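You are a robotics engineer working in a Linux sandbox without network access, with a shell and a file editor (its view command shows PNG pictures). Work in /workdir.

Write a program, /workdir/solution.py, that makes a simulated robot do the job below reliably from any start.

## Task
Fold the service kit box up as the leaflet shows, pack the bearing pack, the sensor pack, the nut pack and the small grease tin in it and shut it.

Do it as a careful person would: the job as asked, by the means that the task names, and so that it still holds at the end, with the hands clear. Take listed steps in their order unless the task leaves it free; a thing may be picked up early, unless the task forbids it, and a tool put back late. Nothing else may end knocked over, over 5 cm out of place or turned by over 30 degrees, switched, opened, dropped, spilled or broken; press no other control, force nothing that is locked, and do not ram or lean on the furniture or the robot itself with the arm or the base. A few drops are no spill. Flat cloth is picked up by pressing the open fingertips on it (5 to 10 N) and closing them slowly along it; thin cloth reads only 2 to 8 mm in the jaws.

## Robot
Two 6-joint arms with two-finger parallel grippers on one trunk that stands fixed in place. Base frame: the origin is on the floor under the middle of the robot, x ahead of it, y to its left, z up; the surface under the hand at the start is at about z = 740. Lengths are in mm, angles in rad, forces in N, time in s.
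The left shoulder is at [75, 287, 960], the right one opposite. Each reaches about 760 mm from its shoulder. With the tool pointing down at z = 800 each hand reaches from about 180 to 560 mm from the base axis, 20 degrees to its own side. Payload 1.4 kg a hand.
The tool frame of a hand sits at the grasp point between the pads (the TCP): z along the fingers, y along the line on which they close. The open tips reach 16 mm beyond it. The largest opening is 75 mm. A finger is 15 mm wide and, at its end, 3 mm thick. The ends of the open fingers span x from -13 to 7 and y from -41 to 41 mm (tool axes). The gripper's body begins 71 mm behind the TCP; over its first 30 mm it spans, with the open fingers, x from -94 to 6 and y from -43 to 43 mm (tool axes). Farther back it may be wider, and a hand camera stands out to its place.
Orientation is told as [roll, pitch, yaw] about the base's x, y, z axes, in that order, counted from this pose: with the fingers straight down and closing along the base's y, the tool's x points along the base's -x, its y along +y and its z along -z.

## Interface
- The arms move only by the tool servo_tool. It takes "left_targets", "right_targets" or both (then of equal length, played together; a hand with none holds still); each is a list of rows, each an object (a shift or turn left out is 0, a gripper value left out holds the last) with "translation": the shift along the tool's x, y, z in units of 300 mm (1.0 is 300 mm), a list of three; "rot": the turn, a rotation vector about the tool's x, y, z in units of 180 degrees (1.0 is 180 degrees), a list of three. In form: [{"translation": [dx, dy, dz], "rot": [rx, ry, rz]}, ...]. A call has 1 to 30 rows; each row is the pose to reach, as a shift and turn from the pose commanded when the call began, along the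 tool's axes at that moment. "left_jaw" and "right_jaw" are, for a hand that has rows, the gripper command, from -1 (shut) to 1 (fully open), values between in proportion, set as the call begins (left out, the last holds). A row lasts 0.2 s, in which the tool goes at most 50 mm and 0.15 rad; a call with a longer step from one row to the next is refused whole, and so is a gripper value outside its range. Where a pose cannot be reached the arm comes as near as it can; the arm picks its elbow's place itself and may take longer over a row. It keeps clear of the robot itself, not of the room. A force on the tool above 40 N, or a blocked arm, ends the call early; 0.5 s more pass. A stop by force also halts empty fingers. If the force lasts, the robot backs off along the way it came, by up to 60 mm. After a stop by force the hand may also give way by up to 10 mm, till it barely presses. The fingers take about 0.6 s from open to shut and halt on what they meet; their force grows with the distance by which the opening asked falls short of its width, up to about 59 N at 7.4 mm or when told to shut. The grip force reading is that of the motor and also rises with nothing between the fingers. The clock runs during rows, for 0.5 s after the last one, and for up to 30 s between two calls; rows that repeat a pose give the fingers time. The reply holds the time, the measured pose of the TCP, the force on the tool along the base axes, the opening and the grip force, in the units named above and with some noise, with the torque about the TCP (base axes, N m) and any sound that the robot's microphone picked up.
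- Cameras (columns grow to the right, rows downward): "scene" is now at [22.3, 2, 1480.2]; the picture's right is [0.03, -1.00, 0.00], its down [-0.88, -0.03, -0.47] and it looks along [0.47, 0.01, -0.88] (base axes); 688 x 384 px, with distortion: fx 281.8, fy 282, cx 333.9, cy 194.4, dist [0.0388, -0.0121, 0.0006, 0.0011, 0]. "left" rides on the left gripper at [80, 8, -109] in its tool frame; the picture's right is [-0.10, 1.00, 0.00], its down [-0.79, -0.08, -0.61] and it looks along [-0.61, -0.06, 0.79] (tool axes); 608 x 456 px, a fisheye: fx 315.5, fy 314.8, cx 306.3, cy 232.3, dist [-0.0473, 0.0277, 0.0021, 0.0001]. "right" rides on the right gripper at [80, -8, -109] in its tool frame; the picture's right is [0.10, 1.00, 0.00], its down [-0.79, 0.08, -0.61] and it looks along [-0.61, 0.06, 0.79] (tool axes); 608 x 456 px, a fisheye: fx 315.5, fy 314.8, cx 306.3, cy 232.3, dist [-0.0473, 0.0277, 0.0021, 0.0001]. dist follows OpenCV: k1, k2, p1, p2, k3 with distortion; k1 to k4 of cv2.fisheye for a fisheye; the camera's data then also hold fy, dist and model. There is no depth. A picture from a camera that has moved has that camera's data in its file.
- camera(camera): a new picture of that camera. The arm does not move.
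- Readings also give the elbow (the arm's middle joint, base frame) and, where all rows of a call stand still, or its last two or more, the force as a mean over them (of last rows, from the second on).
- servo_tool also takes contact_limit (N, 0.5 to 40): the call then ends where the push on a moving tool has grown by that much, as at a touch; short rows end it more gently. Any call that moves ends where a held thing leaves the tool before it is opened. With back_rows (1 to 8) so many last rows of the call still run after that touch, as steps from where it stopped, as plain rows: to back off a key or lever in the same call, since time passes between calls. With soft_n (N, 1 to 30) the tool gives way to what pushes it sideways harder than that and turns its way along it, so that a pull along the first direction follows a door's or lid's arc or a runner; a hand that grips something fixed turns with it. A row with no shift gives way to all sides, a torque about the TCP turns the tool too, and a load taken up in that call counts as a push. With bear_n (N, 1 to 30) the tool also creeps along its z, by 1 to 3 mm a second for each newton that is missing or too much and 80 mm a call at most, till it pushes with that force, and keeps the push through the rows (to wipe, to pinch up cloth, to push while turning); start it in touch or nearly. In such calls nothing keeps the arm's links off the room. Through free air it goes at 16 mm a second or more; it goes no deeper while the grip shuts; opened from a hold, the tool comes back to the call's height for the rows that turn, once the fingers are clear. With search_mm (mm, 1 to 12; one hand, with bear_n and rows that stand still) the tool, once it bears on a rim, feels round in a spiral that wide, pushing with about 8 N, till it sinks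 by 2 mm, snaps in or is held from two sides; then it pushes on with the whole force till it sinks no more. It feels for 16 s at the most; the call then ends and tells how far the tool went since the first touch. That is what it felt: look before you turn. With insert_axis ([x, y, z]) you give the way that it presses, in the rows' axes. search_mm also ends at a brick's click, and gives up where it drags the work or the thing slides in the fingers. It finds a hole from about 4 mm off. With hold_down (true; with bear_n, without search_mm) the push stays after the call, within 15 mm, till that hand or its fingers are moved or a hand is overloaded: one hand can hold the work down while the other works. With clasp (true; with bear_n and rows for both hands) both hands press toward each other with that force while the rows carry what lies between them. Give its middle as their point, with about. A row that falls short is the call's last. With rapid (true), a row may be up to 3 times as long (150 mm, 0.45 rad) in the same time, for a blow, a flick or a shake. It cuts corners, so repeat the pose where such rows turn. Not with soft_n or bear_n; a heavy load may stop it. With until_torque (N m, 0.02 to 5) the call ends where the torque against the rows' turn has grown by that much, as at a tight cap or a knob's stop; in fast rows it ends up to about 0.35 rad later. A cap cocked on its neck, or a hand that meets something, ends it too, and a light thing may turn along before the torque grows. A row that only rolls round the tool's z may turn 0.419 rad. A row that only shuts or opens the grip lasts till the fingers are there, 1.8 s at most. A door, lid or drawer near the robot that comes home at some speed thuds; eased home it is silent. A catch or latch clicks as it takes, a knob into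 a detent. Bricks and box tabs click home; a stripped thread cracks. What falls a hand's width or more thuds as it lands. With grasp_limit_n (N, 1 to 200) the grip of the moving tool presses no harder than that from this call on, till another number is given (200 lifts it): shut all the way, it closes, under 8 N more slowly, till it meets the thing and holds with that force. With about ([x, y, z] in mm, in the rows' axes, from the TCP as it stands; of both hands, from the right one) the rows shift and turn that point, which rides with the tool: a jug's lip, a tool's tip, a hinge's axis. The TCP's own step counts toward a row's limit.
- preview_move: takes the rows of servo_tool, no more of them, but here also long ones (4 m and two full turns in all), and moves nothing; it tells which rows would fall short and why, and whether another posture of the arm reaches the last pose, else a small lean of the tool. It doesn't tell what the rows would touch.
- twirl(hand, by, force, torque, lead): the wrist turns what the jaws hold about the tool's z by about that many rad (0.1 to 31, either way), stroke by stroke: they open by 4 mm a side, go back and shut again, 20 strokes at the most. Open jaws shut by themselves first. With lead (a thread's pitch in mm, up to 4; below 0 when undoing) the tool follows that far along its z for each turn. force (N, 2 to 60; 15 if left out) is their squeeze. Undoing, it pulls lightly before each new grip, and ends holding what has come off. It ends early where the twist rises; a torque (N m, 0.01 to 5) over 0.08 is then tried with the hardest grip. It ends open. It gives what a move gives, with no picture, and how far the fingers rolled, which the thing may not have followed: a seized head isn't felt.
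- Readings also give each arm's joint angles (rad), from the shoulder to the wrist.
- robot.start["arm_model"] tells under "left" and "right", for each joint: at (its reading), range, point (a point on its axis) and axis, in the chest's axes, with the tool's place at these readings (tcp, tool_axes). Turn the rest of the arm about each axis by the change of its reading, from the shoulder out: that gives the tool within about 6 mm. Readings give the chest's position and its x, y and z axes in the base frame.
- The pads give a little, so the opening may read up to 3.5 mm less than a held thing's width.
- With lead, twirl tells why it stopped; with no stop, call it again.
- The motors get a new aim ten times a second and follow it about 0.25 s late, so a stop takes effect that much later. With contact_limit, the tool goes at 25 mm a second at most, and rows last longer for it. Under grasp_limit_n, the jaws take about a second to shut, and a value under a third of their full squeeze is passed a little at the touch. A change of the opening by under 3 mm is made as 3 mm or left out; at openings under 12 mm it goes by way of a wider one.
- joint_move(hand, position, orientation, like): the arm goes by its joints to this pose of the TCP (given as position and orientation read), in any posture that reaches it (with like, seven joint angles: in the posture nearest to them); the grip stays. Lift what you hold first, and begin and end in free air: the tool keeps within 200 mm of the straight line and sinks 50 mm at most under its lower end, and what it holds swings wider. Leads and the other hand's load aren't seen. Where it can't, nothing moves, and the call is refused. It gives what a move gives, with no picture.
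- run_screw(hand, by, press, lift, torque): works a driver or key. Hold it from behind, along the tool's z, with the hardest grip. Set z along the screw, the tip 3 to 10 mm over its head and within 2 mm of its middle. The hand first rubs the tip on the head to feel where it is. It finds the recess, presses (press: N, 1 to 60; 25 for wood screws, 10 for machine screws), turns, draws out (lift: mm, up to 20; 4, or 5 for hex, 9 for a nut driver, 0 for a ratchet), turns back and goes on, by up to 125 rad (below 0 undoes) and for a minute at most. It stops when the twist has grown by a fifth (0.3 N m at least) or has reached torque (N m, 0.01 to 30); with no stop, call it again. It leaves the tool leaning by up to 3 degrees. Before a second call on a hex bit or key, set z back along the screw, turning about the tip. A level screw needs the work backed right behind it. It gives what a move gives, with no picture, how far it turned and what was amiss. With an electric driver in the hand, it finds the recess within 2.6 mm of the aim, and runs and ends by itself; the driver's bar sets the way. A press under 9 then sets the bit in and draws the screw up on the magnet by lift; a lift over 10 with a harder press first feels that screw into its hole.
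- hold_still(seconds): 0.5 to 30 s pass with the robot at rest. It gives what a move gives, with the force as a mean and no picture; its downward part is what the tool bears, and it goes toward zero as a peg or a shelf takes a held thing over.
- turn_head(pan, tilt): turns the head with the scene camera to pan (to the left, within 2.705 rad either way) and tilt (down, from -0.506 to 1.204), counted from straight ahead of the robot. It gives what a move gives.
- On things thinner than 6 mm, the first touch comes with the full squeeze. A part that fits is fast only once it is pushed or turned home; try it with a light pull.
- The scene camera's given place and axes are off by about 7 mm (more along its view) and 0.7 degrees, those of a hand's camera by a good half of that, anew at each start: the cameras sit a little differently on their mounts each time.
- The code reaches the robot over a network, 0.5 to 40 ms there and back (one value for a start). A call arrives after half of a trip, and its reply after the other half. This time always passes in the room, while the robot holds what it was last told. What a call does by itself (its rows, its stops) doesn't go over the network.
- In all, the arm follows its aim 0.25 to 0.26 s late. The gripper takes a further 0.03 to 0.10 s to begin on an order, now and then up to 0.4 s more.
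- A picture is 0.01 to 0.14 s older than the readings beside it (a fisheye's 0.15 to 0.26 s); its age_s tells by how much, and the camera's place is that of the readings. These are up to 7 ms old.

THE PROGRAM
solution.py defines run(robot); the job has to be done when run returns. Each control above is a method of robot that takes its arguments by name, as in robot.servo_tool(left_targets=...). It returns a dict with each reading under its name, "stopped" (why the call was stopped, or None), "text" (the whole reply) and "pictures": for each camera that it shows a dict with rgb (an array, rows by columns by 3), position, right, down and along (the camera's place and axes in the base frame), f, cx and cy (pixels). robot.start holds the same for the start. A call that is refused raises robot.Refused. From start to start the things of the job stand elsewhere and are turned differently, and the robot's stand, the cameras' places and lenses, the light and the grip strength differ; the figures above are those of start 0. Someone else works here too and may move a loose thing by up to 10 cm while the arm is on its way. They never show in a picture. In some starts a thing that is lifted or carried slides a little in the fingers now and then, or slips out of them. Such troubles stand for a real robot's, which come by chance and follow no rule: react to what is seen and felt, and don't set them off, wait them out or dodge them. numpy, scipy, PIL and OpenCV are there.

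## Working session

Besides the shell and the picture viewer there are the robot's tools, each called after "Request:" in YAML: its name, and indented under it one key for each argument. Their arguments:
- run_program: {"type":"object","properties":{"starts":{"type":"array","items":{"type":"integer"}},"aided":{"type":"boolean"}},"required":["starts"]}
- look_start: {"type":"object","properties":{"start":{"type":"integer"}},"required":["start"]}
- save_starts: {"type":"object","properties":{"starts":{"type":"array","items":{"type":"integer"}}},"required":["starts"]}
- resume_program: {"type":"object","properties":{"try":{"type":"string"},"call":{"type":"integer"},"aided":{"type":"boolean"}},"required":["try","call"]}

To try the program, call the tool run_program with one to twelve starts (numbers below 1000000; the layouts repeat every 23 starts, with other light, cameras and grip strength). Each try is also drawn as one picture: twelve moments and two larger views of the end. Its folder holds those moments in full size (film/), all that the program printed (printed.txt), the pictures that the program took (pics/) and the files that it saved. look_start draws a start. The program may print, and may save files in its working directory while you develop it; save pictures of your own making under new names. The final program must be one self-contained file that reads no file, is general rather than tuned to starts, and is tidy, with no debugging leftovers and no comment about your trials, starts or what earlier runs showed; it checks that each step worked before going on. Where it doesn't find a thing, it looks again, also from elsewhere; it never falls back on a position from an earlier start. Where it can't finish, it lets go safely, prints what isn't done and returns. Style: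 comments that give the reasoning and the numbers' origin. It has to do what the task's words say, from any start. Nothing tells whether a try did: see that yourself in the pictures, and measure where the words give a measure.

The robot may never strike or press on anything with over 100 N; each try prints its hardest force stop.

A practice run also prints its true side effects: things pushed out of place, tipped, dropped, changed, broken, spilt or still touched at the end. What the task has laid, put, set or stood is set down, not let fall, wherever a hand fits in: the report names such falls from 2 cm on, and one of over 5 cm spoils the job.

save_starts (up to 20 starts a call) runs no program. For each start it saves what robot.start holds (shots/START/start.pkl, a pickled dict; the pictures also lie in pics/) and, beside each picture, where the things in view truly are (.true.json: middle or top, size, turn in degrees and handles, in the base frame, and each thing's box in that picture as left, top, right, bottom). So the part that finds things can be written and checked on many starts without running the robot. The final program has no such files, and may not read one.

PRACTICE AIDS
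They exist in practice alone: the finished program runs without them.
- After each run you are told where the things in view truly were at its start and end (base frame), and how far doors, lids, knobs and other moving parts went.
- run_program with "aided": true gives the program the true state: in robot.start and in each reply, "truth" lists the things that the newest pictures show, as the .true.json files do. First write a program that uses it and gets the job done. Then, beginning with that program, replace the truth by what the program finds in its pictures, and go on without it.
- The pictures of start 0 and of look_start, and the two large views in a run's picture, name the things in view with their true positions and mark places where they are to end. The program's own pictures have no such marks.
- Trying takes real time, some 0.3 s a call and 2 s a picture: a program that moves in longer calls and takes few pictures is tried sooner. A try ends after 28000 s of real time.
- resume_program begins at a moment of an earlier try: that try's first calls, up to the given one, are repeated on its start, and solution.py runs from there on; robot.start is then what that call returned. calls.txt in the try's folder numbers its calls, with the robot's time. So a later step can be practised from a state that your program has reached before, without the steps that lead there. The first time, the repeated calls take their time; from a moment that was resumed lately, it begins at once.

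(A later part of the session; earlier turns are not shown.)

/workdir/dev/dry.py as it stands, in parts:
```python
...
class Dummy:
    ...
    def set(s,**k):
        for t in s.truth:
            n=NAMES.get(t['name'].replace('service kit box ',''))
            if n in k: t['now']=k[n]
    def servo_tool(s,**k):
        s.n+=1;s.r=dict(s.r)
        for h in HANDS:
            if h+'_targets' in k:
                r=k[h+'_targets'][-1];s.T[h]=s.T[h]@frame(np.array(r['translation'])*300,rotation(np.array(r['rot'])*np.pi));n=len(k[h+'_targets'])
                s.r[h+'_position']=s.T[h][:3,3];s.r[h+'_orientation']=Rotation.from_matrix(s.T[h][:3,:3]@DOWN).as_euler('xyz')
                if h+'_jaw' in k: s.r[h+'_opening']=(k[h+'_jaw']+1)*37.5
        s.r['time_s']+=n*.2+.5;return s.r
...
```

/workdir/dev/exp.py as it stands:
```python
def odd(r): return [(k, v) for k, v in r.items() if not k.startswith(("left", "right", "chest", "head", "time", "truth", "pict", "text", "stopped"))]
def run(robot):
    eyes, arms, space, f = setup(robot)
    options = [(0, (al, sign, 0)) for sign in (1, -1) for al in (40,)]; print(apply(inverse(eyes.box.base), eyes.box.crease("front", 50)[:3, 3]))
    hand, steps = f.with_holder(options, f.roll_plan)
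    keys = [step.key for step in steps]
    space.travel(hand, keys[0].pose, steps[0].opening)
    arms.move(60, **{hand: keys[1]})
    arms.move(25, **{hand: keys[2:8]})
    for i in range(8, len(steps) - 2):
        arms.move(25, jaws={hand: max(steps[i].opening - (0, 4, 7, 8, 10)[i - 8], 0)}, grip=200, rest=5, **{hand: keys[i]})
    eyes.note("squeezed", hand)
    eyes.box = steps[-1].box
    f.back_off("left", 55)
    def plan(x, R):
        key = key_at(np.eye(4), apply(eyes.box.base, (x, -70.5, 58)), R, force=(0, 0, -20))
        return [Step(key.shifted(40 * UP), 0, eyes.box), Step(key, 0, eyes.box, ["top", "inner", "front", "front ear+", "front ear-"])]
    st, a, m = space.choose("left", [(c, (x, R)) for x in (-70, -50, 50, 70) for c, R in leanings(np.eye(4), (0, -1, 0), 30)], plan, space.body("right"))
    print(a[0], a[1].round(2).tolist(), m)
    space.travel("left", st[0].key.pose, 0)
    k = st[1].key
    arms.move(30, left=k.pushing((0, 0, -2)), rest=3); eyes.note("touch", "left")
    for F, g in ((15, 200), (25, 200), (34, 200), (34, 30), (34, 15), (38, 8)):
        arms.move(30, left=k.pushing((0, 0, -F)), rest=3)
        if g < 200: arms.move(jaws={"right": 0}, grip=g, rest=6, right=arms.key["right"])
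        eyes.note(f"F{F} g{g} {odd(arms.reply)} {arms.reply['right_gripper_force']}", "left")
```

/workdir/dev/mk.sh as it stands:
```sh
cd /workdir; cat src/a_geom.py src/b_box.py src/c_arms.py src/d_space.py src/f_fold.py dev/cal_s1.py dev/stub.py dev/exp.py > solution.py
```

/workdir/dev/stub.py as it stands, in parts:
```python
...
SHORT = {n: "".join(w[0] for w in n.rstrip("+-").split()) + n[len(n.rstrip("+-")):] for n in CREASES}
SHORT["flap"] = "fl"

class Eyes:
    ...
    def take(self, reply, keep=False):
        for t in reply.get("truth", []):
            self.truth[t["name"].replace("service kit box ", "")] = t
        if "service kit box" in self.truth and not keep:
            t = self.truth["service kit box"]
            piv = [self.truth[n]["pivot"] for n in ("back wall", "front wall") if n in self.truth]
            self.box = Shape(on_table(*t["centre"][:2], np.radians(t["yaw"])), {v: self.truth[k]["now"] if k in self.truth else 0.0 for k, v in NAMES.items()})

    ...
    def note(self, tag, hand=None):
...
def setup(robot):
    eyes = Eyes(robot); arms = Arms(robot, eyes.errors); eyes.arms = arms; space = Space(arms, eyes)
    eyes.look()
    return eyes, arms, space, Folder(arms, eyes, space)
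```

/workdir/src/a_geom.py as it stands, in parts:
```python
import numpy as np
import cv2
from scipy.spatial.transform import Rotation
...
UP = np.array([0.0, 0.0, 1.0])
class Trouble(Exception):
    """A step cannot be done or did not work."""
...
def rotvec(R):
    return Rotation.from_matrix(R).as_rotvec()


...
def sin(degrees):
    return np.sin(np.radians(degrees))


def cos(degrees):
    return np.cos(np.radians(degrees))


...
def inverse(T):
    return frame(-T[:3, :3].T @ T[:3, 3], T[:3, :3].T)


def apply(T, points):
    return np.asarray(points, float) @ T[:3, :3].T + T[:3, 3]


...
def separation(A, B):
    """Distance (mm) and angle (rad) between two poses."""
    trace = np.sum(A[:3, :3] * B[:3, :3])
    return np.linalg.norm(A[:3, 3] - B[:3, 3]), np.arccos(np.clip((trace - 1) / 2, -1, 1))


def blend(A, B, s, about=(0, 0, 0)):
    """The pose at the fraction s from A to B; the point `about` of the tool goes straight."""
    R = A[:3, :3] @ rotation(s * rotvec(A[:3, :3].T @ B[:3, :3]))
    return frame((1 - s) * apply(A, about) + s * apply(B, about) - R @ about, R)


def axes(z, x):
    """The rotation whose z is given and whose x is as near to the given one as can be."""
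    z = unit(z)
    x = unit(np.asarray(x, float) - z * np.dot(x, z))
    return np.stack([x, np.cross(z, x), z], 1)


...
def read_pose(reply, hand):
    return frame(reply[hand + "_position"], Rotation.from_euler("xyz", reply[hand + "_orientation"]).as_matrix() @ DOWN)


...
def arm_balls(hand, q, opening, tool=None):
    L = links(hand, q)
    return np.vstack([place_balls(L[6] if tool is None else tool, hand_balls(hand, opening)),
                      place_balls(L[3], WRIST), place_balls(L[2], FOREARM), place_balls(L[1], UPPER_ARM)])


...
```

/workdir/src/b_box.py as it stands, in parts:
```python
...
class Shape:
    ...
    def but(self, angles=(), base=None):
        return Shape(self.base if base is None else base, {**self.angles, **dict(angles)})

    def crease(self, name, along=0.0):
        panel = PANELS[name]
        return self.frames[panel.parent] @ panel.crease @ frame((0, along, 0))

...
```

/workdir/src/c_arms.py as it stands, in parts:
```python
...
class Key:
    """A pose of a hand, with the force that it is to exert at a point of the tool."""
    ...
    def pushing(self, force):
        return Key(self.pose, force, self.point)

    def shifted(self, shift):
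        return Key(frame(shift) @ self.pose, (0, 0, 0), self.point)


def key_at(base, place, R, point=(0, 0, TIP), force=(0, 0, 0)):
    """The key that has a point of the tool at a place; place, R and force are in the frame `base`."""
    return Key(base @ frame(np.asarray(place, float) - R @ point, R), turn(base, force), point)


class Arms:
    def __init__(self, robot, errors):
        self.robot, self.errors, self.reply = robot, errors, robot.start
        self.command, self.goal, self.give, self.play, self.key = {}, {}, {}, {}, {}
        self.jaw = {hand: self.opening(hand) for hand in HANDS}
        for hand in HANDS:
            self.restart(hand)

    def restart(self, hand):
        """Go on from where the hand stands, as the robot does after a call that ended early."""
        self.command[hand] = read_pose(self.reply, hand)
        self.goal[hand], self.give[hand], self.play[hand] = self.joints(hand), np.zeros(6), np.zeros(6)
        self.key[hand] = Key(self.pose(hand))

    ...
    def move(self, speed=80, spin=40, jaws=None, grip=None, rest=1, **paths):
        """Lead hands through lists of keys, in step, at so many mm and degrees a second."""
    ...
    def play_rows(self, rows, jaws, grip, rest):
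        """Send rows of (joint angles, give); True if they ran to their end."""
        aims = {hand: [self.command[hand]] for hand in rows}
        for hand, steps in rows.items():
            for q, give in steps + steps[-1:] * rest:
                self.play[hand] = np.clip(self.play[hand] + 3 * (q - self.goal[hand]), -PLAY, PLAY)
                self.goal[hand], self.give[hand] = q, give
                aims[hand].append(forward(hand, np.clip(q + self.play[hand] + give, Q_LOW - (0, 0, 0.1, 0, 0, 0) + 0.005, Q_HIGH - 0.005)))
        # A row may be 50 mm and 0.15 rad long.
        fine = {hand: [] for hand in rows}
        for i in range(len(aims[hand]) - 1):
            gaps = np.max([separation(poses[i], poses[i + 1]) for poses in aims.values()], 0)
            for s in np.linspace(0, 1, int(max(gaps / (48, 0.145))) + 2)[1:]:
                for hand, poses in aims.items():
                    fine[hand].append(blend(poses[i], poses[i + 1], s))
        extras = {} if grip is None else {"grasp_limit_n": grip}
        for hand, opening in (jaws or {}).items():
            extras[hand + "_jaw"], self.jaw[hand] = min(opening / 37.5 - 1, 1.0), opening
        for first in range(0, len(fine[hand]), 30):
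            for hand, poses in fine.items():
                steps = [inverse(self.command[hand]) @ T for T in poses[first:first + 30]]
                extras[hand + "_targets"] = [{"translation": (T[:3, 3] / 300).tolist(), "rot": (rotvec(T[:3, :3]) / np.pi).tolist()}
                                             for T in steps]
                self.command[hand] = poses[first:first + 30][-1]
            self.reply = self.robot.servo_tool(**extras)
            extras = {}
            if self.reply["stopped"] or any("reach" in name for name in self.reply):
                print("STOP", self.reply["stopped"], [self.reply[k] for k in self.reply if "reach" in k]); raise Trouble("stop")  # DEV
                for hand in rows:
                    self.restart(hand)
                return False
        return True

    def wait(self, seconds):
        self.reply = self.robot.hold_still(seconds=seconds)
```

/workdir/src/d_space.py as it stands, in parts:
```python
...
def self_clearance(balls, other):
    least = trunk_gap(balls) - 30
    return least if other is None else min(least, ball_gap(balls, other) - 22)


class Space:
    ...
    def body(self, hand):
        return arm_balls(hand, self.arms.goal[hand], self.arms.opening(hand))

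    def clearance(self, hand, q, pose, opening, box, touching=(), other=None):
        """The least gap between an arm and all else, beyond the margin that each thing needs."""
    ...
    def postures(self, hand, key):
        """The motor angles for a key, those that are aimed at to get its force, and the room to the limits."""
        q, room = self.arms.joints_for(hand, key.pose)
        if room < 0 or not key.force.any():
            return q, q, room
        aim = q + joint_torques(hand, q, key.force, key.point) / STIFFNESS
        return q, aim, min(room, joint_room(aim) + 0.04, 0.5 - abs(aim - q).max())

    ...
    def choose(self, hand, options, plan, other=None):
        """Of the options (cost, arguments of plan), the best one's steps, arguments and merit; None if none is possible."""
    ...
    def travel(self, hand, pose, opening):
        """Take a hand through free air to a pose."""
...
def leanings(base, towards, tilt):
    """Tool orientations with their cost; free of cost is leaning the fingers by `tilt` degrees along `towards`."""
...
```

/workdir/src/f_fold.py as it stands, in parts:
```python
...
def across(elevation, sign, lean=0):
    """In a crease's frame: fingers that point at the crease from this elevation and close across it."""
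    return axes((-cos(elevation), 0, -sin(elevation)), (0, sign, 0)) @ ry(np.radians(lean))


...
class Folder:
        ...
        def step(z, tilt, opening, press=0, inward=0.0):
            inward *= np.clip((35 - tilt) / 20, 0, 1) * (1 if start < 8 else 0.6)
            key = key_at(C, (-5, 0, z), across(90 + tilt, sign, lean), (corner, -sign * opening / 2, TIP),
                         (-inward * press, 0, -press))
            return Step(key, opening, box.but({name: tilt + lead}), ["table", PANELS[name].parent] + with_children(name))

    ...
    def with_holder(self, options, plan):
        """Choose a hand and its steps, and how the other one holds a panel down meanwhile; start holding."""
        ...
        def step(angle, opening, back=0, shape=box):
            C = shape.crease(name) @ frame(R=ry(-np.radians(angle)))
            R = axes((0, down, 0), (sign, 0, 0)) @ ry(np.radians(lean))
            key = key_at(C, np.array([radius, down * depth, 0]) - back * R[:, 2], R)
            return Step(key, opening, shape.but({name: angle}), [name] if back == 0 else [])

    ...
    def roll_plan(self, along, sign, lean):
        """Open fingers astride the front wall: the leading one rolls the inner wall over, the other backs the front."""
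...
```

```bash
cd /workdir/dev && cat > t2.py <<'E'
from dry import *
d=Dummy()
d.set(**{'side-':80,'side+':80,"back ear-":88, "back ear+":88, "front ear-":88, "front ear+":81,"front":42,"inner":27})
eyes,arms,space,f=setup(d)
for al,lean in ((0,0),(40,0),(60,0),(40,-15),(40,15),(-40,0),(-40,-15)):
    st=f.roll_plan(al,-1,lean);s=st[-3];q=space.postures("right",s.key)[0];other=arm_balls("right",q,10);box=s.box.but({"side+":90,"side-":90})
    res=[]
    for x in (-75,-60,-45,45,60,75):
      for c,R in leanings(np.eye(4),(0,-1,0),30)+[(9,eyes.box.base[:3,:3]@axes((sin(60)*cos(a),sin(60)*sin(a),-cos(60)),(cos(r),sin(r),0.01))) for a in range(180,361,30) for r in range(0,360,45)]:
        key = key_at(np.eye(4), apply(eyes.box.base, (x, -70.5, 58)), R, force=(0, 0, -20))
        q,aim,room=space.postures("left",key)
        if room>0.04:
            res.append((round(space.clearance("left",q,key.pose,0,box,["top", "inner", "front", "front ear+", "front ear-"],other)),round(self_clearance(arm_balls("left",aim,0),other)),x,R[:,2].round(2).tolist(),R[:,0].round(2).tolist()))
    res.sort(key=lambda r:-min(r[:2]));print(al,lean,res[:2])
E
python3 t2.py
```

```text
look 0s 389,69,-3,0| s-=80 s+=80 fe-=88 fe+=81 be-=88 f=42 i=27
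0 0 [(-14, -8, -75, [0.43, 0.25, -0.87], [-0.11, 0.97, 0.22]), (-14, 1, -45, [0.39, -0.77, -0.5], [-0.85, -0.51, 0.12])]
40 0 [(-7, 3, -75, [-0.05, -0.86, -0.5], [0.91, 0.17, -0.38]), (-7, -4, -60, [0.39, -0.77, -0.5], [-0.92, -0.32, -0.23])]
60 0 [(-1, 3, -75, [-0.05, -0.86, -0.5], [0.91, 0.17, -0.38]), (-2, -1, -75, [-0.05, -0.86, -0.5], [-0.9, -0.18, 0.39])]
40 -15 [(-9, -1, -45, [0.61, 0.35, -0.71], [-0.23, 0.94, 0.27]), (-14, 1, -45, [0.39, -0.77, -0.5], [-0.85, -0.51, 0.12])]
40 15 [(6, 27, -45, [-0.05, -0.86, -0.5], [0.91, 0.17, -0.38]), (4, 15, -60, [-0.05, -0.86, -0.5], [0.91, 0.17, -0.38])]
-40 0 [(0, 32, 75, [-0.05, -0.86, -0.5], [-1.0, 0.05, 0.01]), (-5, -2, 75, [-0.0, -0.71, -0.71], [-1.0, 0.0, 0.0])]
-40 -15 [(6, 14, 45, [-0.35, -0.61, -0.71], [-0.79, 0.61, -0.13]), (4, 13, 60, [-0.35, -0.61, -0.71], [-0.27, 0.79, -0.55])]
```

```bash
cd /workdir && python3 - <<'E'
s=open('dev/exp.py').read()
a=s.index("    st, a, m = space.choose");b=s.index('    space.travel("left", st[0]')
s=s[:a]+"    st = plan(-72, axes((-0.05, -0.86, -0.5), (0.91, 0.17, -0.38))); st[0].key = st[0].key.shifted((-10, 60, 0))\n"+s[b:]
s=s.replace("for al in (40,)","for al in (55,)").replace('arms.move(30, left=k.pushing((0, 0, -2)), rest=3)','arms.move(40, left=[k.shifted((0, 0, 15)), k.pushing((0, 0, -2))], rest=3)')
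open('dev/exp.py','w').write(s)
E
sh dev/mk.sh; cd dev; python3 t.py 2>&1| sed 's/|.*want//' | cut -c1-100 | head -7
```

```text
look 0s 389,69,-3,0| s-=80 s+=80 fe-=88 fe+=81 be-=88 f=42 i=27
[ 50.  -76.6   1.5]
holder left (0, 102) [ 0.2 -0.4 -0.9] [-0.7  0.6 -0.5] worker [-0.  -0.1 -1. ] [-1.   0.1  0. ] 12.4
squeezed 26s 389,69,-3,0 [ 55.  -67.5  21. ] rot [-4.4  2.3 -0.1] F [ 0.2 -0.8 -0.3] w 0.87714066563
Traceback (most recent call last):
  File "/workdir/dev/t.py", line 4, in <module>
    run(d)
```

```bash
cd /workdir/dev; python3 t.py 2>&1| tail -4; cd ..; sed -i 's/st\[0\].key.shifted((-10, 60, 0))/st[0].key.shifted((0, 70, 0))/; s/    space.travel("left", st\[0\].key.pose, 0)/    q0 = arms.goal["left"]; arms.move_joints("left", [q0 + (-0.25, -0.1, 0, 0, 0, 0), arms.joints_for("left", st[0].key.shifted((0, 40, 40)).pose)[0], arms.joints_for("left", st[0].key.pose)[0]])/' dev/exp.py; sh dev/mk.sh; cd dev; python3 t.py 2>&1| tail -4 | cut -c1-200
```

```text
    ~~~^^^
  File "<string>", line 970, in run
  File "<string>", line 612, in travel
Trouble: a pose is out of the left arm's reach
    ~~~^^^
  File "<string>", line 972, in run
  File "<string>", line 440, in move
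Trouble: a pose is out of the left arm's reach
```

```bash
cd /workdir && python3 - <<'E'
s=open('dev/exp.py').read()
a=s.index("    st = plan(-72");b=s.index('    k = st[1].key')
s=s[:a]+'''    more = [(5, eyes.box.base[:3,:3]@axes((sin(l)*cos(a),sin(l)*sin(a),-cos(l)),(cos(r),sin(r),0.01))) for l in (45, 55) for a in range(210,361,15) for r in range(0,360,30)]
    st, a, m = space.choose("left", [(0, (x, R)) for x in (-75, -60, -45) for c, R in more], plan, space.body("right") - (0, 0, 0, 14))
    print(a[0], a[1].round(2).tolist(), m)
    space.body = lambda h, b=space.body: b(h) - (0, 0, 0, 14)
    space.travel("left", st[0].key.pose, 0)
'''+s[b:]
s=s.replace("key.shifted(40 * UP)","key.shifted(20 * UP)").replace("left=[k.shifted((0, 0, 15)), k.pushing((0, 0, -2))]","left=k.pushing((0, 0, -2))")
open('dev/exp.py','w').write(s)
E
sh dev/mk.sh; cd dev; python3 t.py 2>&1| sed 's/|.*want//' | cut -c1-120 | head -7
```

```text
look 0s 389,69,-3,0| s-=80 s+=80 fe-=88 fe+=81 be-=88 f=42 i=27
[ 50.  -76.6   1.5]
holder left (0, 102) [ 0.2 -0.4 -0.9] [-0.7  0.6 -0.5] worker [-0.  -0.1 -1. ] [-1.   0.1  0. ] 12.472849212354667
squeezed 26s 389,69,-3,0 [ 55.  -67.5  21. ] rot [-4.4  2.3 -0.1] F [ 0.2 -0.8 -0.3] w 0.8771406656303979 0.1
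-45 [[-0.99, 0.02, 0.17], [-0.13, 0.59, -0.8], [-0.12, -0.81, -0.57]] 25.419362635220004
touch 34s 389,69,-3,0 [-45.  -70.5  58. ] rot [1.8 2.1 0.4] F [-0.3 -1.  -0.7] w 0.0 0.1
F15 g200 [('arm_model', {'left': {'at': [0.78226, 0.3262, 0.00017, 1.55247, 1.25873, 1.56416, 0.77981], 'range': [[-2.58
```

Request:
resume_program:
  try: "039_start1"
  call: 127
  aided: true

```text
start 1: the program crashed; ended at 441 s after 1 calls; force stops 0; side effects: none; picture: runs/043_start1/film.png
truly, at the start (base frame, mm): service kit box middle [389.0, 69.0, 741.0], turned -3.0 degrees; bearing pack middle [422.0, -259.0, 749.0], turned 171.0 degrees; service kit box inside top [389.0, 71.0, 743.0], turned -3.0 degrees; sensor pack middle [522.0, -142.0, 749.0], turned 13.0 degrees; nut pack middle [259.0, -225.0, 749.0], turned 166.0 degrees; small grease tin middle [281.0, -153.0, 749.0], turned -7.0 degrees; service kit box left side middle [272.0, 75.0, 741.0], turned to 0.0 degrees (shut 90.0, open 0.0); service kit box left front ear middle [267.0, -28.0, 741.0], turned to -0.0 degrees (shut 90.0, open 0.0); service kit box left back ear middle [277.0, 176.0, 741.0], turned to 0.0 degrees (shut 90.0, open 0.0); service kit box front wall middle [384.0, -33.0, 741.0], turned to -0.0 degrees (shut 90.0, open 0.0); service kit box wall top middle [383.0, -62.0, 741.0], turned to -0.0 degrees (shut 90.0, open 0.0); service kit box back wall middle [394.0, 171.0, 741.0], turned to -0.0 degrees (shut 90.0, open 0.0); service kit box inner wall middle [382.0, -90.0, 741.0], turned to -0.0 degrees (shut 90.0, open 0.0); service kit box left lid wing middle [292.0, 276.0, 741.0], turned to 0.0 degrees (shut 90.0, open 0.0); service kit box right side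 middle [506.0, 64.0, 741.0], turned to 0.0 degrees (shut 90.0, open 0.0); service kit box right front ear middle [501.0, -39.0, 741.0], turned to -0.0 degrees (shut 90.0, open 0.0)
truly, at the end (base frame, mm): service kit box middle [394.0, 69.0, 742.0], turned -1.0 degrees; bearing pack middle [422.0, -259.0, 749.0], turned 171.0 degrees; service kit box inside top [394.0, 71.0, 743.0], turned -1.0 degrees; sensor pack middle [522.0, -142.0, 749.0], turned 13.0 degrees; nut pack middle [259.0, -225.0, 749.0], turned 166.0 degrees; small grease tin middle [281.0, -153.0, 749.0], turned -7.0 degrees; service kit box back wall middle [395.0, 171.0, 742.0], turned to -0.0 degrees (shut 90.0, open 0.0); service kit box inner wall middle [392.0, -59.0, 804.0], turned to 26.9 degrees (shut 90.0, open 0.0); service kit box left back ear middle [327.0, 144.0, 771.0], turned to 87.7 degrees (shut 90.0, open 0.0); service kit box lid middle [397.0, 268.0, 741.0], turned to 0.0 degrees (shut 90.0, open 0.0); service kit box wall top middle [392.0, -48.0, 778.0], turned to 1.4 degrees (shut 90.0, open 0.0); service kit box right back ear middle [463.0, 143.0, 772.0], turned to 86.9 degrees (shut 90.0, open 0.0); service kit box front wall middle [392.0, -27.0, 759.0], turned to 42.3 degrees (shut 90.0, open 0.0); service kit box left lid wing middle [290.0, 273.0, 742.0], turned to 0.0 degrees (shut 90.0, open 0.0); service kit box left front ear middle [325.0, -5.0, 772.0], turned to 86.6 degrees (shut 90.0, open 0.0); service kit box right front ear middle [460.0, -9.0, 772.0], turned to 83.5 degrees (shut 90.0, open 0.0)
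truly, parts that move: service kit box left side turns from 90 (shut) to 0 (open) degrees: 0 at the start, 0 to 0 on the way, 0 at the end; service kit box left front ear turns from 90 (shut) to 0 (open) degrees: -0 at the start, -0 to 86.6 on the way, 86.6 at the end; service kit box left back ear turns from 90 (shut) to 0 (open) degrees: 0 at the start, 0 to 87.7 on the way, 87.7 at the end; service kit box front wall turns from 90 (shut) to 0 (open) degrees: -0 at the start, -0 to 42.3 on the way, 42.3 at the end; service kit box wall top turns from 90 (shut) to 0 (open) degrees: -0 at the start, -0 to 1.4 on the way, 1.4 at the end; service kit box back wall turns from 90 (shut) to 0 (open) degrees: -0 at the start, -0 to -0 on the way, -0 at the end; service kit box inner wall turns from 90 (shut) to 0 (open) degrees: -0 at the start, -0 to 26.9 on the way, 26.9 at the end; service kit box left lid wing turns from 90 (shut) to 0 (open) degrees: 0 at the start, 0 to 0 on the way, 0 at the end
look 441s 394,69,-1,0| fe-=87 fe+=84 be-=88 be+=87 f=42 i=27
[ 50.  -76.6   1.5]
Traceback (most recent call last):
  File "solution.py", line 956, in run
    hand, steps = f.with_holder(options, f.roll_plan)
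                  ~~~~~~~~~~~~~^^^^^^^^^^^^^^^^^^^^^^
  File "solution.py", line 768, in with_holder
    raise Trouble("the two hands find no room to work together")
<run_path>.Trouble: the two hands find no room to work together
```

```bash
cd /workdir && sed -i 's/if k in self.truth else 0.0 for k, v in NAMES.items()/if k in self.truth else HIDDEN.get(v, 0.0) for k, v in NAMES.items()/; s/^SHORT\["flap"\] = "fl"/SHORT["flap"] = "fl"; HIDDEN = {}/' dev/stub.py && sed -i 's/for al in (55,)/for al in (50, 40)/; s/^def run(robot):/HIDDEN.update({"side+": 80, "side-": 80})\ndef run(robot):/' dev/exp.py && sh dev/mk.sh; cd dev; sed -i "s/^run(d)/for t in d.truth:\n    if t['name']=='service kit box': t['centre']=[394,69,742];t['yaw']=-1\nrun(d)/" t.py; python3 t.py 2>&1| sed 's/|.*want//' | cut -c1-120 | head -7
```

```text
look 0s 394,69,-1,0| s-=80 s+=80 fe-=88 fe+=81 be-=88 f=42 i=27
[ 50.  -76.6   1.5]
holder left (0, 102) [ 0.2 -0.4 -0.9] [-0.7  0.6 -0.5] worker [-0.  -0.1 -1. ] [-1.  0.  0.] 20.636721443750687
squeezed 26s 394,69,-1,0 [ 40.  -67.5  21. ] rot [-4.2  2.4 -0.1] F [ 0.2 -0.8 -0.3] w 0.8771406656303979 0.1
-45 [[-0.77, -0.61, 0.2], [-0.49, 0.36, -0.79], [0.41, -0.71, -0.57]] 22.82287119335414
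touch 36s 394,69,-1,0 [-45.  -70.5  58. ] rot [1.8 1.8 0.5] F [-0.4 -1.  -0.7] w 0.0 0.1
F15 g200 [('arm_model', {'left': {'at': [0.78226, 0.3262, 0.00017, 1.55247, 1.25873, 1.56416, 0.77981], 'range': [[-2.58
```

Request:
resume_program:
  try: "039_start1"
  call: 127
  aided: true

```text
start 1: the program crashed; ended at 460 s after 8 calls; force stops 0; side effects: kit box front is still touched; kit box inner is still touched; kit box back is still touched; picture: runs/044_start1/film.png
truly, at the start (base frame, mm): service kit box middle [389.0, 69.0, 741.0], turned -3.0 degrees; bearing pack middle [422.0, -259.0, 749.0], turned 171.0 degrees; service kit box inside top [389.0, 71.0, 743.0], turned -3.0 degrees; sensor pack middle [522.0, -142.0, 749.0], turned 13.0 degrees; nut pack middle [259.0, -225.0, 749.0], turned 166.0 degrees; small grease tin middle [281.0, -153.0, 749.0], turned -7.0 degrees; service kit box left side middle [272.0, 75.0, 741.0], turned to 0.0 degrees (shut 90.0, open 0.0); service kit box left front ear middle [267.0, -28.0, 741.0], turned to -0.0 degrees (shut 90.0, open 0.0); service kit box left back ear middle [277.0, 176.0, 741.0], turned to 0.0 degrees (shut 90.0, open 0.0); service kit box front wall middle [384.0, -33.0, 741.0], turned to -0.0 degrees (shut 90.0, open 0.0); service kit box wall top middle [383.0, -62.0, 741.0], turned to -0.0 degrees (shut 90.0, open 0.0); service kit box back wall middle [394.0, 171.0, 741.0], turned to -0.0 degrees (shut 90.0, open 0.0); service kit box inner wall middle [382.0, -90.0, 741.0], turned to -0.0 degrees (shut 90.0, open 0.0); service kit box left lid wing middle [292.0, 276.0, 741.0], turned to 0.0 degrees (shut 90.0, open 0.0); service kit box right side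 middle [506.0, 64.0, 741.0], turned to 0.0 degrees (shut 90.0, open 0.0); service kit box right front ear middle [501.0, -39.0, 741.0], turned to -0.0 degrees (shut 90.0, open 0.0)
truly, at the end (base frame, mm): service kit box middle [394.0, 69.0, 741.0], turned -1.0 degrees; bearing pack middle [422.0, -259.0, 749.0], turned 171.0 degrees; service kit box inside top [394.0, 71.0, 743.0], turned -1.0 degrees; sensor pack middle [522.0, -142.0, 749.0], turned 13.0 degrees; nut pack middle [259.0, -225.0, 749.0], turned 166.0 degrees; small grease tin middle [281.0, -153.0, 749.0], turned -7.0 degrees; service kit box back wall middle [395.0, 171.0, 741.0], turned to -0.0 degrees (shut 90.0, open 0.0); service kit box right front ear middle [459.0, -5.0, 771.0], turned to 90.0 degrees (shut 90.0, open 0.0); service kit box wall top middle [392.0, -7.0, 796.0], turned to 9.5 degrees (shut 90.0, open 0.0); service kit box inner wall middle [393.0, 16.0, 788.0], turned to 106.0 degrees (shut 90.0, open 0.0); service kit box front wall middle [392.0, -8.0, 767.0], turned to 89.8 degrees (shut 90.0, open 0.0); service kit box left back ear middle [328.0, 144.0, 771.0], turned to 87.7 degrees (shut 90.0, open 0.0); service kit box right back ear middle [462.0, 143.0, 771.0], turned to 86.9 degrees (shut 90.0, open 0.0); service kit box right side middle [489.0, 67.0, 767.0], turned to 82.0 degrees (shut 90.0, open 0.0); service kit box lid middle [397.0, 268.0, 742.0], turned to 0.0 degrees (shut 90.0, open 0.0); service kit box left front ear middle [326.0, -3.0, 771.0], turned to 90.0 degrees (shut 90.0, open 0.0)
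truly, parts that move: service kit box left side turns from 90 (shut) to 0 (open) degrees: 0 at the start, 0 to 80.2 on the way, 80.2 at the end; service kit box left front ear turns from 90 (shut) to 0 (open) degrees: -0 at the start, -0 to 92.4 on the way, 90 at the end; service kit box left back ear turns from 90 (shut) to 0 (open) degrees: 0 at the start, 0 to 87.7 on the way, 87.7 at the end; service kit box front wall turns from 90 (shut) to 0 (open) degrees: -0 at the start, -0 to 90.8 on the way, 89.8 at the end; service kit box wall top turns from 90 (shut) to 0 (open) degrees: -0 at the start, -0 to 13 on the way, 9.5 at the end; service kit box back wall turns from 90 (shut) to 0 (open) degrees: -0 at the start, -0 to -0 on the way, -0 at the end; service kit box inner wall turns from 90 (shut) to 0 (open) degrees: -0 at the start, -0 to 106 on the way, 106 at the end; service kit box left lid wing turns from 90 (shut) to 0 (open) degrees: 0 at the start, 0 to 0 on the way, 0 at the end
look 441s 394,69,-1,0| fe-=87 fe+=84 be-=88 be+=87 f=42 i=27
[ 50.  -76.6   1.5]
holder left (0, 102) [ 0.2 -0.4 -0.9] [-0.7  0.6 -0.5] worker [-0.  -0.1 -1. ] [-1.  0.  0.] 20.728851660670543
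STOP stopped in row 6 (right hand): the held thing left the tool; the commanded pose is now the measured one []
Traceback (most recent call last):
  File "solution.py", line 963, in run
    arms.move(25, jaws={hand: max(steps[i].opening - (0, 4, 7, 8, 10)[i - 8], 0)}, grip=200, rest=5, **{hand: keys[i]})
    ~~~~~~~~~^^^^^^^^^^^^^^^^^^^^^^^^^^^^^^^^^^^^^^^^^^^^^^^^^^^^^^^^^^^^^^^^^^^^^^^^^^^^^^^^^^^^^^^^^^^^^^^^^^^^^^^^^^
  File "solution.py", line 445, in move
    return self.play_rows(rows, jaws, grip, rest)
           ~~~~~~~~~~~~~~^^^^^^^^^^^^^^^^^^^^^^^^
  File "solution.py", line 483, in play_rows
    print("STOP", self.reply["stopped"], [self.reply[k] for k in self.reply if "reach" in k]); raise Trouble("stop")  # DEV
                                                                                               ^^^^^^^^^^^^^^^^^^^^^
<run_path>.Trouble: stop
```

```bash
cd /workdir && python3 - <<'E'
s=open('src/c_arms.py').read()
a=s.index("        # A row may be 50 mm");b=s.index("    def wait(")
s=s[:a]+'''        extras = {} if grip is None else {"grasp_limit_n": grip}
        for hand, opening in (jaws or {}).items():
            extras[hand + "_jaw"], self.jaw[hand] = min(opening / 37.5 - 1, 1.0), opening
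        aims, self.slipped = short_rows(aims), False
        while aims[hand]:
            for hand, poses in aims.items():
                steps = [inverse(self.command[hand]) @ T for T in poses[:30]]
                extras[hand + "_targets"] = [{"translation": (T[:3, 3] / 300).tolist(), "rot": (rotvec(T[:3, :3]) / np.pi).tolist()}
                                             for T in steps]
                self.command[hand] = poses[:30][-1]
            self.reply = self.robot.servo_tool(**extras)
            extras, stop = {}, self.reply["stopped"] or ""
            if stop or any("reach" in name for name in self.reply):
                print("STOP", stop, [self.reply[k] for k in self.reply if "reach" in k])  # DEV
                self.slipped = "left the tool" in stop
                if self.slipped and not self.carrying:
                    # Card slides in the fingers by design: take the force up again and go on.
                    row = max(int(re.search(r"row (\\d+)", stop).group(1)) - 1, 0) if "row " in stop else len(steps) - 1
                    for hand, poses in aims.items():
                        self.command[hand] = read_pose(self.reply, hand)
                        aims[hand] = [blend(self.command[hand], poses[row], s) for s in (0, 1 / 3, 2 / 3)] + poses[row:]
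                    aims = short_rows(aims)
                    continue
                raise Trouble("stop")  # DEV
                for hand in rows:
                    self.restart(hand)
                return False
            aims = {hand: poses[30:] for hand, poses in aims.items()}
        return True

'''+s[b:]
s=s.replace("class Arms:",'''def short_rows(paths):
    """The poses that follow the first one of each path, with more between them where needed: a row may be 50 mm and 0.15 rad long."""
    rows = {hand: [] for hand in paths}
    for legs in zip(*(zip(poses, poses[1:]) for poses in paths.values())):
        count = int((np.array([separation(a, b) for a, b in legs]) / (48, 0.145)).max()) + 1
        for hand, (a, b) in zip(paths, legs):
            rows[hand] += [blend(a, b, (i + 1) / count) for i in range(count)]
    return rows


class Arms:''').replace("        self.command, self.goal,","        self.carrying = self.slipped = False\n        self.command, self.goal,")
open('src/c_arms.py','w').write(s)
s=open('src/a_geom.py').read()
s=s.replace("import numpy as np\nimport cv2","import re\n\nimport cv2\nimport numpy as np")
open('src/a_geom.py','w').write(s)
E
sh dev/mk.sh; cd dev;python3 t.py 2>&1| sed 's/|.*want//' | cut -c1-120 | tail -2
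```

```text
F34 g15 [('arm_model', {'left': {'at': [0.78226, 0.3262, 0.00017, 1.55247, 1.25873, 1.56416, 0.77981], 'range': [[-2.583
F38 g8 [('arm_model', {'left': {'at': [0.78226, 0.3262, 0.00017, 1.55247, 1.25873, 1.56416, 0.77981], 'range': [[-2.5830
```

Request:
resume_program:
  try: "039_start1"
  call: 127
  aided: true

```text
start 1: the program ran to its end; ended at 492 s after 24 calls; force stops 0; side effects: kit box is still touched; kit box front is still touched; kit box inner is still touched; kit box left back ear is still touched; picture: runs/045_start1/film.png
truly, at the start (base frame, mm): service kit box middle [389.0, 69.0, 741.0], turned -3.0 degrees; bearing pack middle [422.0, -259.0, 749.0], turned 171.0 degrees; service kit box inside top [389.0, 71.0, 743.0], turned -3.0 degrees; sensor pack middle [522.0, -142.0, 749.0], turned 13.0 degrees; nut pack middle [259.0, -225.0, 749.0], turned 166.0 degrees; small grease tin middle [281.0, -153.0, 749.0], turned -7.0 degrees; service kit box left side middle [272.0, 75.0, 741.0], turned to 0.0 degrees (shut 90.0, open 0.0); service kit box left front ear middle [267.0, -28.0, 741.0], turned to -0.0 degrees (shut 90.0, open 0.0); service kit box left back ear middle [277.0, 176.0, 741.0], turned to 0.0 degrees (shut 90.0, open 0.0); service kit box front wall middle [384.0, -33.0, 741.0], turned to -0.0 degrees (shut 90.0, open 0.0); service kit box wall top middle [383.0, -62.0, 741.0], turned to -0.0 degrees (shut 90.0, open 0.0); service kit box back wall middle [394.0, 171.0, 741.0], turned to -0.0 degrees (shut 90.0, open 0.0); service kit box inner wall middle [382.0, -90.0, 741.0], turned to -0.0 degrees (shut 90.0, open 0.0); service kit box left lid wing middle [292.0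, 276.0, 741.0], turned to 0.0 degrees (shut 90.0, open 0.0); service kit box right side middle [506.0, 64.0, 741.0], turned to 0.0 degrees (shut 90.0, open 0.0); service kit box right front ear middle [501.0, -39.0, 741.0], turned to -0.0 degrees (shut 90.0, open 0.0)
truly, at the end (base frame, mm): service kit box middle [394.0, 69.0, 741.0], turned -1.0 degrees; bearing pack middle [422.0, -259.0, 749.0], turned 171.0 degrees; service kit box inside top [394.0, 71.0, 743.0], turned -1.0 degrees; sensor pack middle [522.0, -142.0, 749.0], turned 13.0 degrees; nut pack middle [259.0, -225.0, 749.0], turned 166.0 degrees; small grease tin middle [281.0, -153.0, 749.0], turned -7.0 degrees; service kit box right front ear middle [456.0, -5.0, 768.0], turned to 90.0 degrees (shut 90.0, open 0.0); service kit box wall top middle [392.0, -4.0, 794.0], turned to 60.4 degrees (shut 90.0, open 0.0); service kit box inner wall middle [393.0, -1.0, 771.0], turned to 119.1 degrees (shut 90.0, open 0.0); service kit box front wall middle [392.0, -7.0, 767.0], turned to 90.5 degrees (shut 90.0, open 0.0); service kit box left front ear middle [329.0, -3.0, 768.0], turned to 90.0 degrees (shut 90.0, open 0.0); service kit box left side middle [301.0, 70.0, 767.0], turned to 88.0 degrees (shut 90.0, open 0.0); service kit box right side middle [486.0, 67.0, 767.0], turned to 88.0 degrees (shut 90.0, open 0.0); service kit box left back ear middle [329.0, 153.0, 768.0], turned to 69.9 degrees (shut 90.0, open 0.0); service kit box back wall middle [395.0, 171.0, 741.0], turned to 0.0 degrees (shut 90.0, open 0.0); service kit box right back ear middle [459.0, 143.0, 768.0], turned to 86.9 degrees (shut 90.0, open 0.0)
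truly, parts that move: service kit box left side turns from 90 (shut) to 0 (open) degrees: 0 at the start, 0 to 88 on the way, 88 at the end; service kit box left front ear turns from 90 (shut) to 0 (open) degrees: -0 at the start, -0 to 93.8 on the way, 90 at the end; service kit box left back ear turns from 90 (shut) to 0 (open) degrees: 0 at the start, 0 to 87.7 on the way, 69.9 at the end; service kit box front wall turns from 90 (shut) to 0 (open) degrees: -0 at the start, -0 to 91 on the way, 90.5 at the end; service kit box wall top turns from 90 (shut) to 0 (open) degrees: -0 at the start, -0 to 60.4 on the way, 60.4 at the end; service kit box back wall turns from 90 (shut) to 0 (open) degrees: -0 at the start, -0 to -0 on the way, 0 at the end; service kit box inner wall turns from 90 (shut) to 0 (open) degrees: -0 at the start, -0 to 124.6 on the way, 119.1 at the end; service kit box left lid wing turns from 90 (shut) to 0 (open) degrees: 0 at the start, 0 to 0 on the way, 0 at the end
look 441s 394,69,-1,0| fe-=87 fe+=84 be-=88 be+=87 f=42 i=27
[ 50.  -76.6   1.5]
holder left (0, 102) [ 0.2 -0.4 -0.9] [-0.7  0.6 -0.5] worker [-0.  -0.1 -1. ] [-1.  0.  0.] 20.728851660670543
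STOP stopped in row 4 (right hand): the held thing left the tool; the commanded pose is now the measured one []
squeezed 467s 394,69,-1,0| s+=87 fe-=90 fe+=90 be-=88 be+=87 f=91 t=54 i=125 | r [ 44.1 -64.5  29.6] want [ 40.  -67.5  21. ] rot [ 0.4 -0.9 -0.3] F [-1.2 -1.6 14.8] w 9.0 59.9
-45 [[-0.77, -0.61, 0.2], [-0.49, 0.36, -0.79], [0.41, -0.71, -0.57]] 23.070970981109802
touch 477s 394,69,-1,0| s-=88 s+=88 fe-=90 fe+=90 be-=88 be+=87 f=91 t=57 i=122 | l [-12.1 -81.6 111.7] want [-45.  -70.5  58. ] rot [-6.1 -9.3  0.1] F [-0.9  0.2  0.5] w 0.0 27.4
F15 g200 [] 60.3 479s 394,69,-1,0| s-=88 s+=88 fe-=90 fe+=90 be-=88 be+=87 f=91 t=58 i=122 | l [-28.4 -57.2  44.7] want [-45.  -70.5  58. ] rot [ 5.8 -1.5  3.7] F [0.1 1.  0.2] w 0.0 27.2
F25 g200 [] 59.7 481s 394,69,-1,0| s-=88 s+=88 fe-=90 fe+=90 be-=72 be+=87 f=91 t=58 i=122 | l [-38.4 -37.4  11.1] want [-45.  -70.5  58. ] rot [14.   1.   5.3] F [2.2 0.6 3.7] w 0.0 27.3
F34 g200 [] 59.2 482s 394,69,-1,0| s-=88 s+=88 fe-=90 fe+=90 be-=70 be+=87 f=91 t=58 i=122 | l [-40.7 -33.5   4.8] want [-45.  -70.5  58. ] rot [15.7  1.8  5.6] F [ 0.8  1.4 13.1] w 0.0 27.6
F34 g30 [] 31.4 486s 394,69,-1,0| s-=88 s+=88 fe-=90 fe+=90 be-=70 be+=87 f=90 t=59 i=121 | l [-40.7 -33.5   4.8] want [-45.  -70.5  58. ] rot [15.7  1.8  5.6] F [ 0.4  0.5 12.7] w 0.0 27.8
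F34 g15 [] 18.7 489s 394,69,-1,0| s-=88 s+=88 fe-=90 fe+=90 be-=70 be+=87 f=90 t=60 i=120 | l [-40.7 -33.5   4.8] want [-45.  -70.5  58. ] rot [15.7  1.8  5.6] F [ 1.1 -0.1 11.7] w 0.0 27.2
F38 g8 [] 9.5 492s 394,69,-1,0| s-=88 s+=88 fe-=90 fe+=90 be-=70 be+=87 f=90 t=60 i=119 | l [-42.  -32.8   3.2] want [-45.  -70.5  58. ] rot [16.   2.1  5.4] F [-0.4  1.3 17.4] w 0.0 27.4
```

```bash
cd /workdir && cat > dev/exp.py <<'E'
def odd(r): return [(k, v) for k, v in r.items() if not k.startswith(("left", "right", "chest", "head", "time", "truth", "pict", "text", "stopped", "arm_"))]
HIDDEN.update({"side+": 80, "side-": 80})
def run(robot):
    eyes, arms, space, f = setup(robot)
    options = [(0, (-40, sign, 0)) for sign in (1, -1)]
    hand, steps = f.with_holder(options, f.roll_plan)
    keys = [step.key for step in steps]
    space.travel(hand, keys[0].pose, steps[0].opening)
    arms.move(60, **{hand: keys[1]})
    arms.move(25, **{hand: keys[2:8]})
    for i in range(8, len(steps) - 2):
        arms.move(25, jaws={hand: max(steps[i].opening - (0, 4, 7, 8, 10)[i - 8], 0)}, grip=200, rest=5, **{hand: keys[i]})
    eyes.note("squeezed", hand)
    C = eyes.box.crease("front", -45)
    def k(lean, z, F=0):
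        key = key_at(C, (-3.4, 0, z - 1.5), across(90, -1, lean), (-6, 0, 16))
        return Key(key.pose, (0, 0, -F), (-85, 0, -71))
    arms.move(jaws={hand: 0}, grip=8, rest=5, **{hand: k(0, 20)})
    arms.move(20, **{hand: k(12, 10, 5)}); eyes.note("low", hand)
    for lean, F in ((17, 6), (21, 8), (25, 10), (26, 18), (27, 26), (27, 32), (27, 38), (27, 44)):
        arms.move(20, rest=4, **{hand: k(lean, 10, F)}); eyes.note(f"{lean} {F} {odd(arms.reply)}", hand)
    arms.move(20, rest=4, **{hand: k(20, 10)})
    arms.move(jaws={hand: 25}, rest=5, **{hand: k(20, 10)}); eyes.note("open", hand)
E
sh dev/mk.sh; cd dev;python3 t.py 2>&1| sed 's/|.*want//' | cut -c1-120 | tail -12
```

```text
holder left (0, 102) [ 0.2 -0.4 -0.9] [-1.  -0.1 -0.2] worker [-0.  -0.1 -1. ] [-1.  0.  0.] 32.348505521367116
squeezed 26s 394,69,-1,0 [-40.  -67.5  21. ] rot [-4.4  1.3 -0. ] F [ 0.2 -0.8 -0.3] w 0.8771406656303979 0.1
low 31s 394,69,-1,0 [ 50.4 -73.2  78.7] rot [-1.8  2.9 -0.1] F [ 0.2 -0.8 -0.3] w 0.0 0.1
17 6 [] 32s 394,69,-1,0 [ 56.  -73.2  70.1] rot [-1.9  3.  -0.1] F [ 0.2 -0.8 -0.3] w 0.0 0.1
21 8 [] 34s 394,69,-1,0 [ 59.9 -73.2  62.9] rot [-2.4  3.4 -0.2] F [ 0.2 -0.8 -0.3] w 0.0 0.1
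25 10 [] 36s 394,69,-1,0 [ 63.4 -73.2  55.5] rot [-2.7  3.5 -0.1] F [ 0.2 -0.8 -0.3] w 0.0 0.1
26 18 [] 38s 394,69,-1,0 [ 64.1 -73.2  53.6] rot [-4.8  5.7 -0.2] F [ 0.2 -0.8 -0.3] w 0.0 0.1
27 26 [] 40s 394,69,-1,0 [ 64.9 -73.2  51.7] rot [-6.8  7.7 -0.1] F [ 0.2 -0.8 -0.3] w 0.0 0.1
27 32 [] 41s 394,69,-1,0 [ 64.9 -73.2  51.7] rot [-8.4  9.4 -0.1] F [ 0.2 -0.8 -0.3] w 0.0 0.1
27 38 [] 43s 394,69,-1,0 [ 64.9 -73.2  51.7] rot [-10.   11.   -0.1] F [ 0.2 -0.8 -0.3] w 0.0 0.1
27 44 [] 45s 394,69,-1,0 [ 64.9 -73.2  51.7] rot [-11.6  12.7  -0.1] F [ 0.2 -0.8 -0.3] w 0.0 0.1
open 50s 394,69,-1,0 [ 59.  -73.2  64.7] rot [-0.  -0.4 -0. ] F [ 0.2 -0.8 -0.3] w 25.0 0.1
```

Request:
resume_program:
  try: "039_start1"
  call: 127
  aided: true

```text
start 1: the program crashed; ended at 487 s after 22 calls; force stops 1, the hardest at 44 N; side effects: kit box front is still touched; kit box inner is still touched; kit box roll is still touched; picture: runs/046_start1/film.png
truly, at the start (base frame, mm): service kit box middle [389.0, 69.0, 741.0], turned -3.0 degrees; bearing pack middle [422.0, -259.0, 749.0], turned 171.0 degrees; service kit box inside top [389.0, 71.0, 743.0], turned -3.0 degrees; sensor pack middle [522.0, -142.0, 749.0], turned 13.0 degrees; nut pack middle [259.0, -225.0, 749.0], turned 166.0 degrees; small grease tin middle [281.0, -153.0, 749.0], turned -7.0 degrees; service kit box left side middle [272.0, 75.0, 741.0], turned to 0.0 degrees (shut 90.0, open 0.0); service kit box left front ear middle [267.0, -28.0, 741.0], turned to -0.0 degrees (shut 90.0, open 0.0); service kit box left back ear middle [277.0, 176.0, 741.0], turned to 0.0 degrees (shut 90.0, open 0.0); service kit box front wall middle [384.0, -33.0, 741.0], turned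 to -0.0 degrees (shut 90.0, open 0.0); service kit box wall top middle [383.0, -62.0, 741.0], turned to -0.0 degrees (shut 90.0, open 0.0); service kit box back wall middle [394.0, 171.0, 741.0], turned to -0.0 degrees (shut 90.0, open 0.0); service kit box inner wall middle [382.0, -90.0, 741.0], turned to -0.0 degrees (shut 90.0, open 0.0); service kit box left lid wing middle [292.0, 276.0, 741.0], turned to 0.0 degrees (shut 90.0, open 0.0); service kit box right side middle [506.0, 64.0, 741.0], turned to 0.0 degrees (shut 90.0, open 0.0); service kit box right front ear middle [501.0, -39.0, 741.0], turned to -0.0 degrees (shut 90.0, open 0.0)
truly, at the end (base frame, mm): service kit box middle [396.0, 67.0, 746.0], turned 0.0 degrees; bearing pack middle [422.0, -259.0, 749.0], turned 171.0 degrees; service kit box inside top [396.0, 69.0, 748.0], turned 0.0 degrees; sensor pack middle [522.0, -142.0, 749.0], turned 13.0 degrees; nut pack middle [259.0, -225.0, 749.0], turned 166.0 degrees; small grease tin middle [281.0, -153.0, 749.0], turned -7.0 degrees; service kit box left front ear middle [335.0, -7.0, 776.0], turned to 89.9 degrees (shut 90.0, open 0.0); service kit box back wall middle [395.0, 169.0, 746.0], turned to 0.0 degrees (shut 90.0, open 0.0); service kit box inner wall middle [398.0, -3.0, 772.0], turned to 89.5 degrees (shut 90.0, open 0.0); service kit box front wall middle [398.0, -9.0, 772.0], turned to 90.4 degrees (shut 90.0, open 0.0); service kit box wall top middle [399.0, -6.0, 797.0], turned to 91.0 degrees (shut 90.0, open 0.0); service kit box left back ear middle [334.0, 141.0, 776.0], turned to 87.7 degrees (shut 90.0, open 0.0); service kit box right back ear middle [460.0, 142.0, 769.0], turned to 86.9 degrees (shut 90.0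, open 0.0); service kit box left side middle [306.0, 66.0, 777.0], turned to 89.4 degrees (shut 90.0, open 0.0); service kit box lid middle [395.0, 266.0, 747.0], turned to 0.6 degrees (shut 90.0, open 0.0); service kit box right front ear middle [460.0, -6.0, 769.0], turned to 89.9 degrees (shut 90.0, open 0.0)
truly, parts that move: service kit box left side turns from 90 (shut) to 0 (open) degrees: 0 at the start, 0 to 89.4 on the way, 89.4 at the end; service kit box left front ear turns from 90 (shut) to 0 (open) degrees: -0 at the start, -0 to 94.9 on the way, 89.9 at the end; service kit box left back ear turns from 90 (shut) to 0 (open) degrees: 0 at the start, 0 to 87.7 on the way, 87.7 at the end; service kit box front wall turns from 90 (shut) to 0 (open) degrees: -0 at the start, -0 to 91.2 on the way, 90.4 at the end; service kit box wall top turns from 90 (shut) to 0 (open) degrees: -0 at the start, -0 to 91 on the way, 91 at the end; service kit box back wall turns from 90 (shut) to 0 (open) degrees: -0 at the start, -0 to -0 on the way, 0 at the end; service kit box inner wall turns from 90 (shut) to 0 (open) degrees: -0 at the start, -0 to 124.4 on the way, 89.5 at the end; service kit box left lid wing turns from 90 (shut) to 0 (open) degrees: 0 at the start, 0 to 0 on the way, 0 at the end
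s now the measured one []
squeezed 469s 393,71,-1,0| s-=87 fe-=90 fe+=90 be-=88 be+=87 f=91 t=51 i=124 | r [-40.2 -64.   30.1] want [-40.  -67.5  21. ] rot [ 0.2  0.  -0.5] F [-1.3 -1.  16.7] w 10.1 39.4
low 474s 393,71,-1,0| s-=88 fe-=90 fe+=90 be-=88 be+=87 f=90 t=58 i=120 | r [ 55.7 -70.8  88.7] want [ 50.4 -73.2  78.7] rot [ 0.9 -1.  -0.2] F [1.6 0.9 8.2] w 9.8 5.6
17 6 [] 476s 393,70,-1,0| s-=88 fe-=90 fe+=90 be-=88 be+=87 f=90 t=59 i=120 | r [ 59.  -71.7  70.3] want [ 56.  -73.2  70.1] rot [ 0.3 -0.5 -0.3] F [0.9 0.5 6.7] w 9.6 4.2
21 8 [] 478s 394,69,-1,1| s-=88 fe-=90 fe+=90 be-=88 be+=87 f=90 t=61 i=119 | r [ 62.5 -73.1  63.9] want [ 59.9 -73.2  62.9] rot [-1.3 -1.7 -0.6] F [-3.6 -0.3  9.5] w 9.3 5.1
25 10 [] 480s 395,68,0,4| s-=88 fe-=90 fe+=90 be-=88 be+=87 f=90 t=63 i=117 | r [ 68.5 -72.9  64.2] want [ 63.4 -73.2  55.5] rot [-1.9 -3.4 -0.3] F [-3.6 -1.4 13.7] w 9.3 5.4
26 18 [] 481s 395,68,0,4| s-=88 fe-=90 fe+=90 be-=88 be+=87 f=90 t=68 i=112 | r [ 68.1 -72.8  61.1] want [ 64.1 -73.2  53.6] rot [-2.  -3.8  0.1] F [-3.3  0.4 20.2] w 9.3 5.5
27 26 [('heard', 'click, click')] 483s 395,68,0,4| s-=89 fe-=90 fe+=90 be-=88 be+=87 f=90 t=80 i=100 | r [ 68.  -73.   53.3] want [ 64.9 -73.2  51.7] rot [-2.6 -3.3  0.7] F [-3.9  0.4 27.8] w 9.3 5.7
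27 32 [] 485s 396,68,0,4| s-=89 fe-=90 fe+=90 be-=88 be+=87 f=90 t=84 i=96 | r [ 67.7 -73.   50.8] want [ 64.9 -73.2  51.7] rot [-2.1 -3.   0.9] F [-0.8  0.9 31.3] w 9.4 6.0
27 38 [] 486s 396,67,0,3| s-=89 fe-=90 fe+=90 be-=88 be+=87 f=90 t=91 i=90 | r [ 66.6 -72.9  48. ] want [ 64.9 -73.2  51.7] rot [-2.1 -2.9  1.1] F [-4.2  1.5 36.8] w 9.4 6.1
STOP stopped in row 3 (right hand): the force on the tool passed its limit at 44 N (the readings are from after the stop); the commanded pose is now the measured one []
Traceback (most recent call last):
  File "solution.py", line 990, in run
    arms.move(20, rest=4, **{hand: k(lean, 10, F)}); eyes.note(f"{lean} {F} {odd(arms.reply)}", hand)
    ~~~~~~~~~^^^^^^^^^^^^^^^^^^^^^^^^^^^^^^^^^^^^^^
  File "solution.py", line 458, in move
    return self.play_rows(rows, jaws, grip, rest)
           ~~~~~~~~~~~~~~^^^^^^^^^^^^^^^^^^^^^^^^
  File "solution.py", line 500, in play_rows
    raise Trouble("stop")  # DEV
    ^^^^^^^^^^^^^^^^^^^^^
<run_path>.Trouble: stop
```

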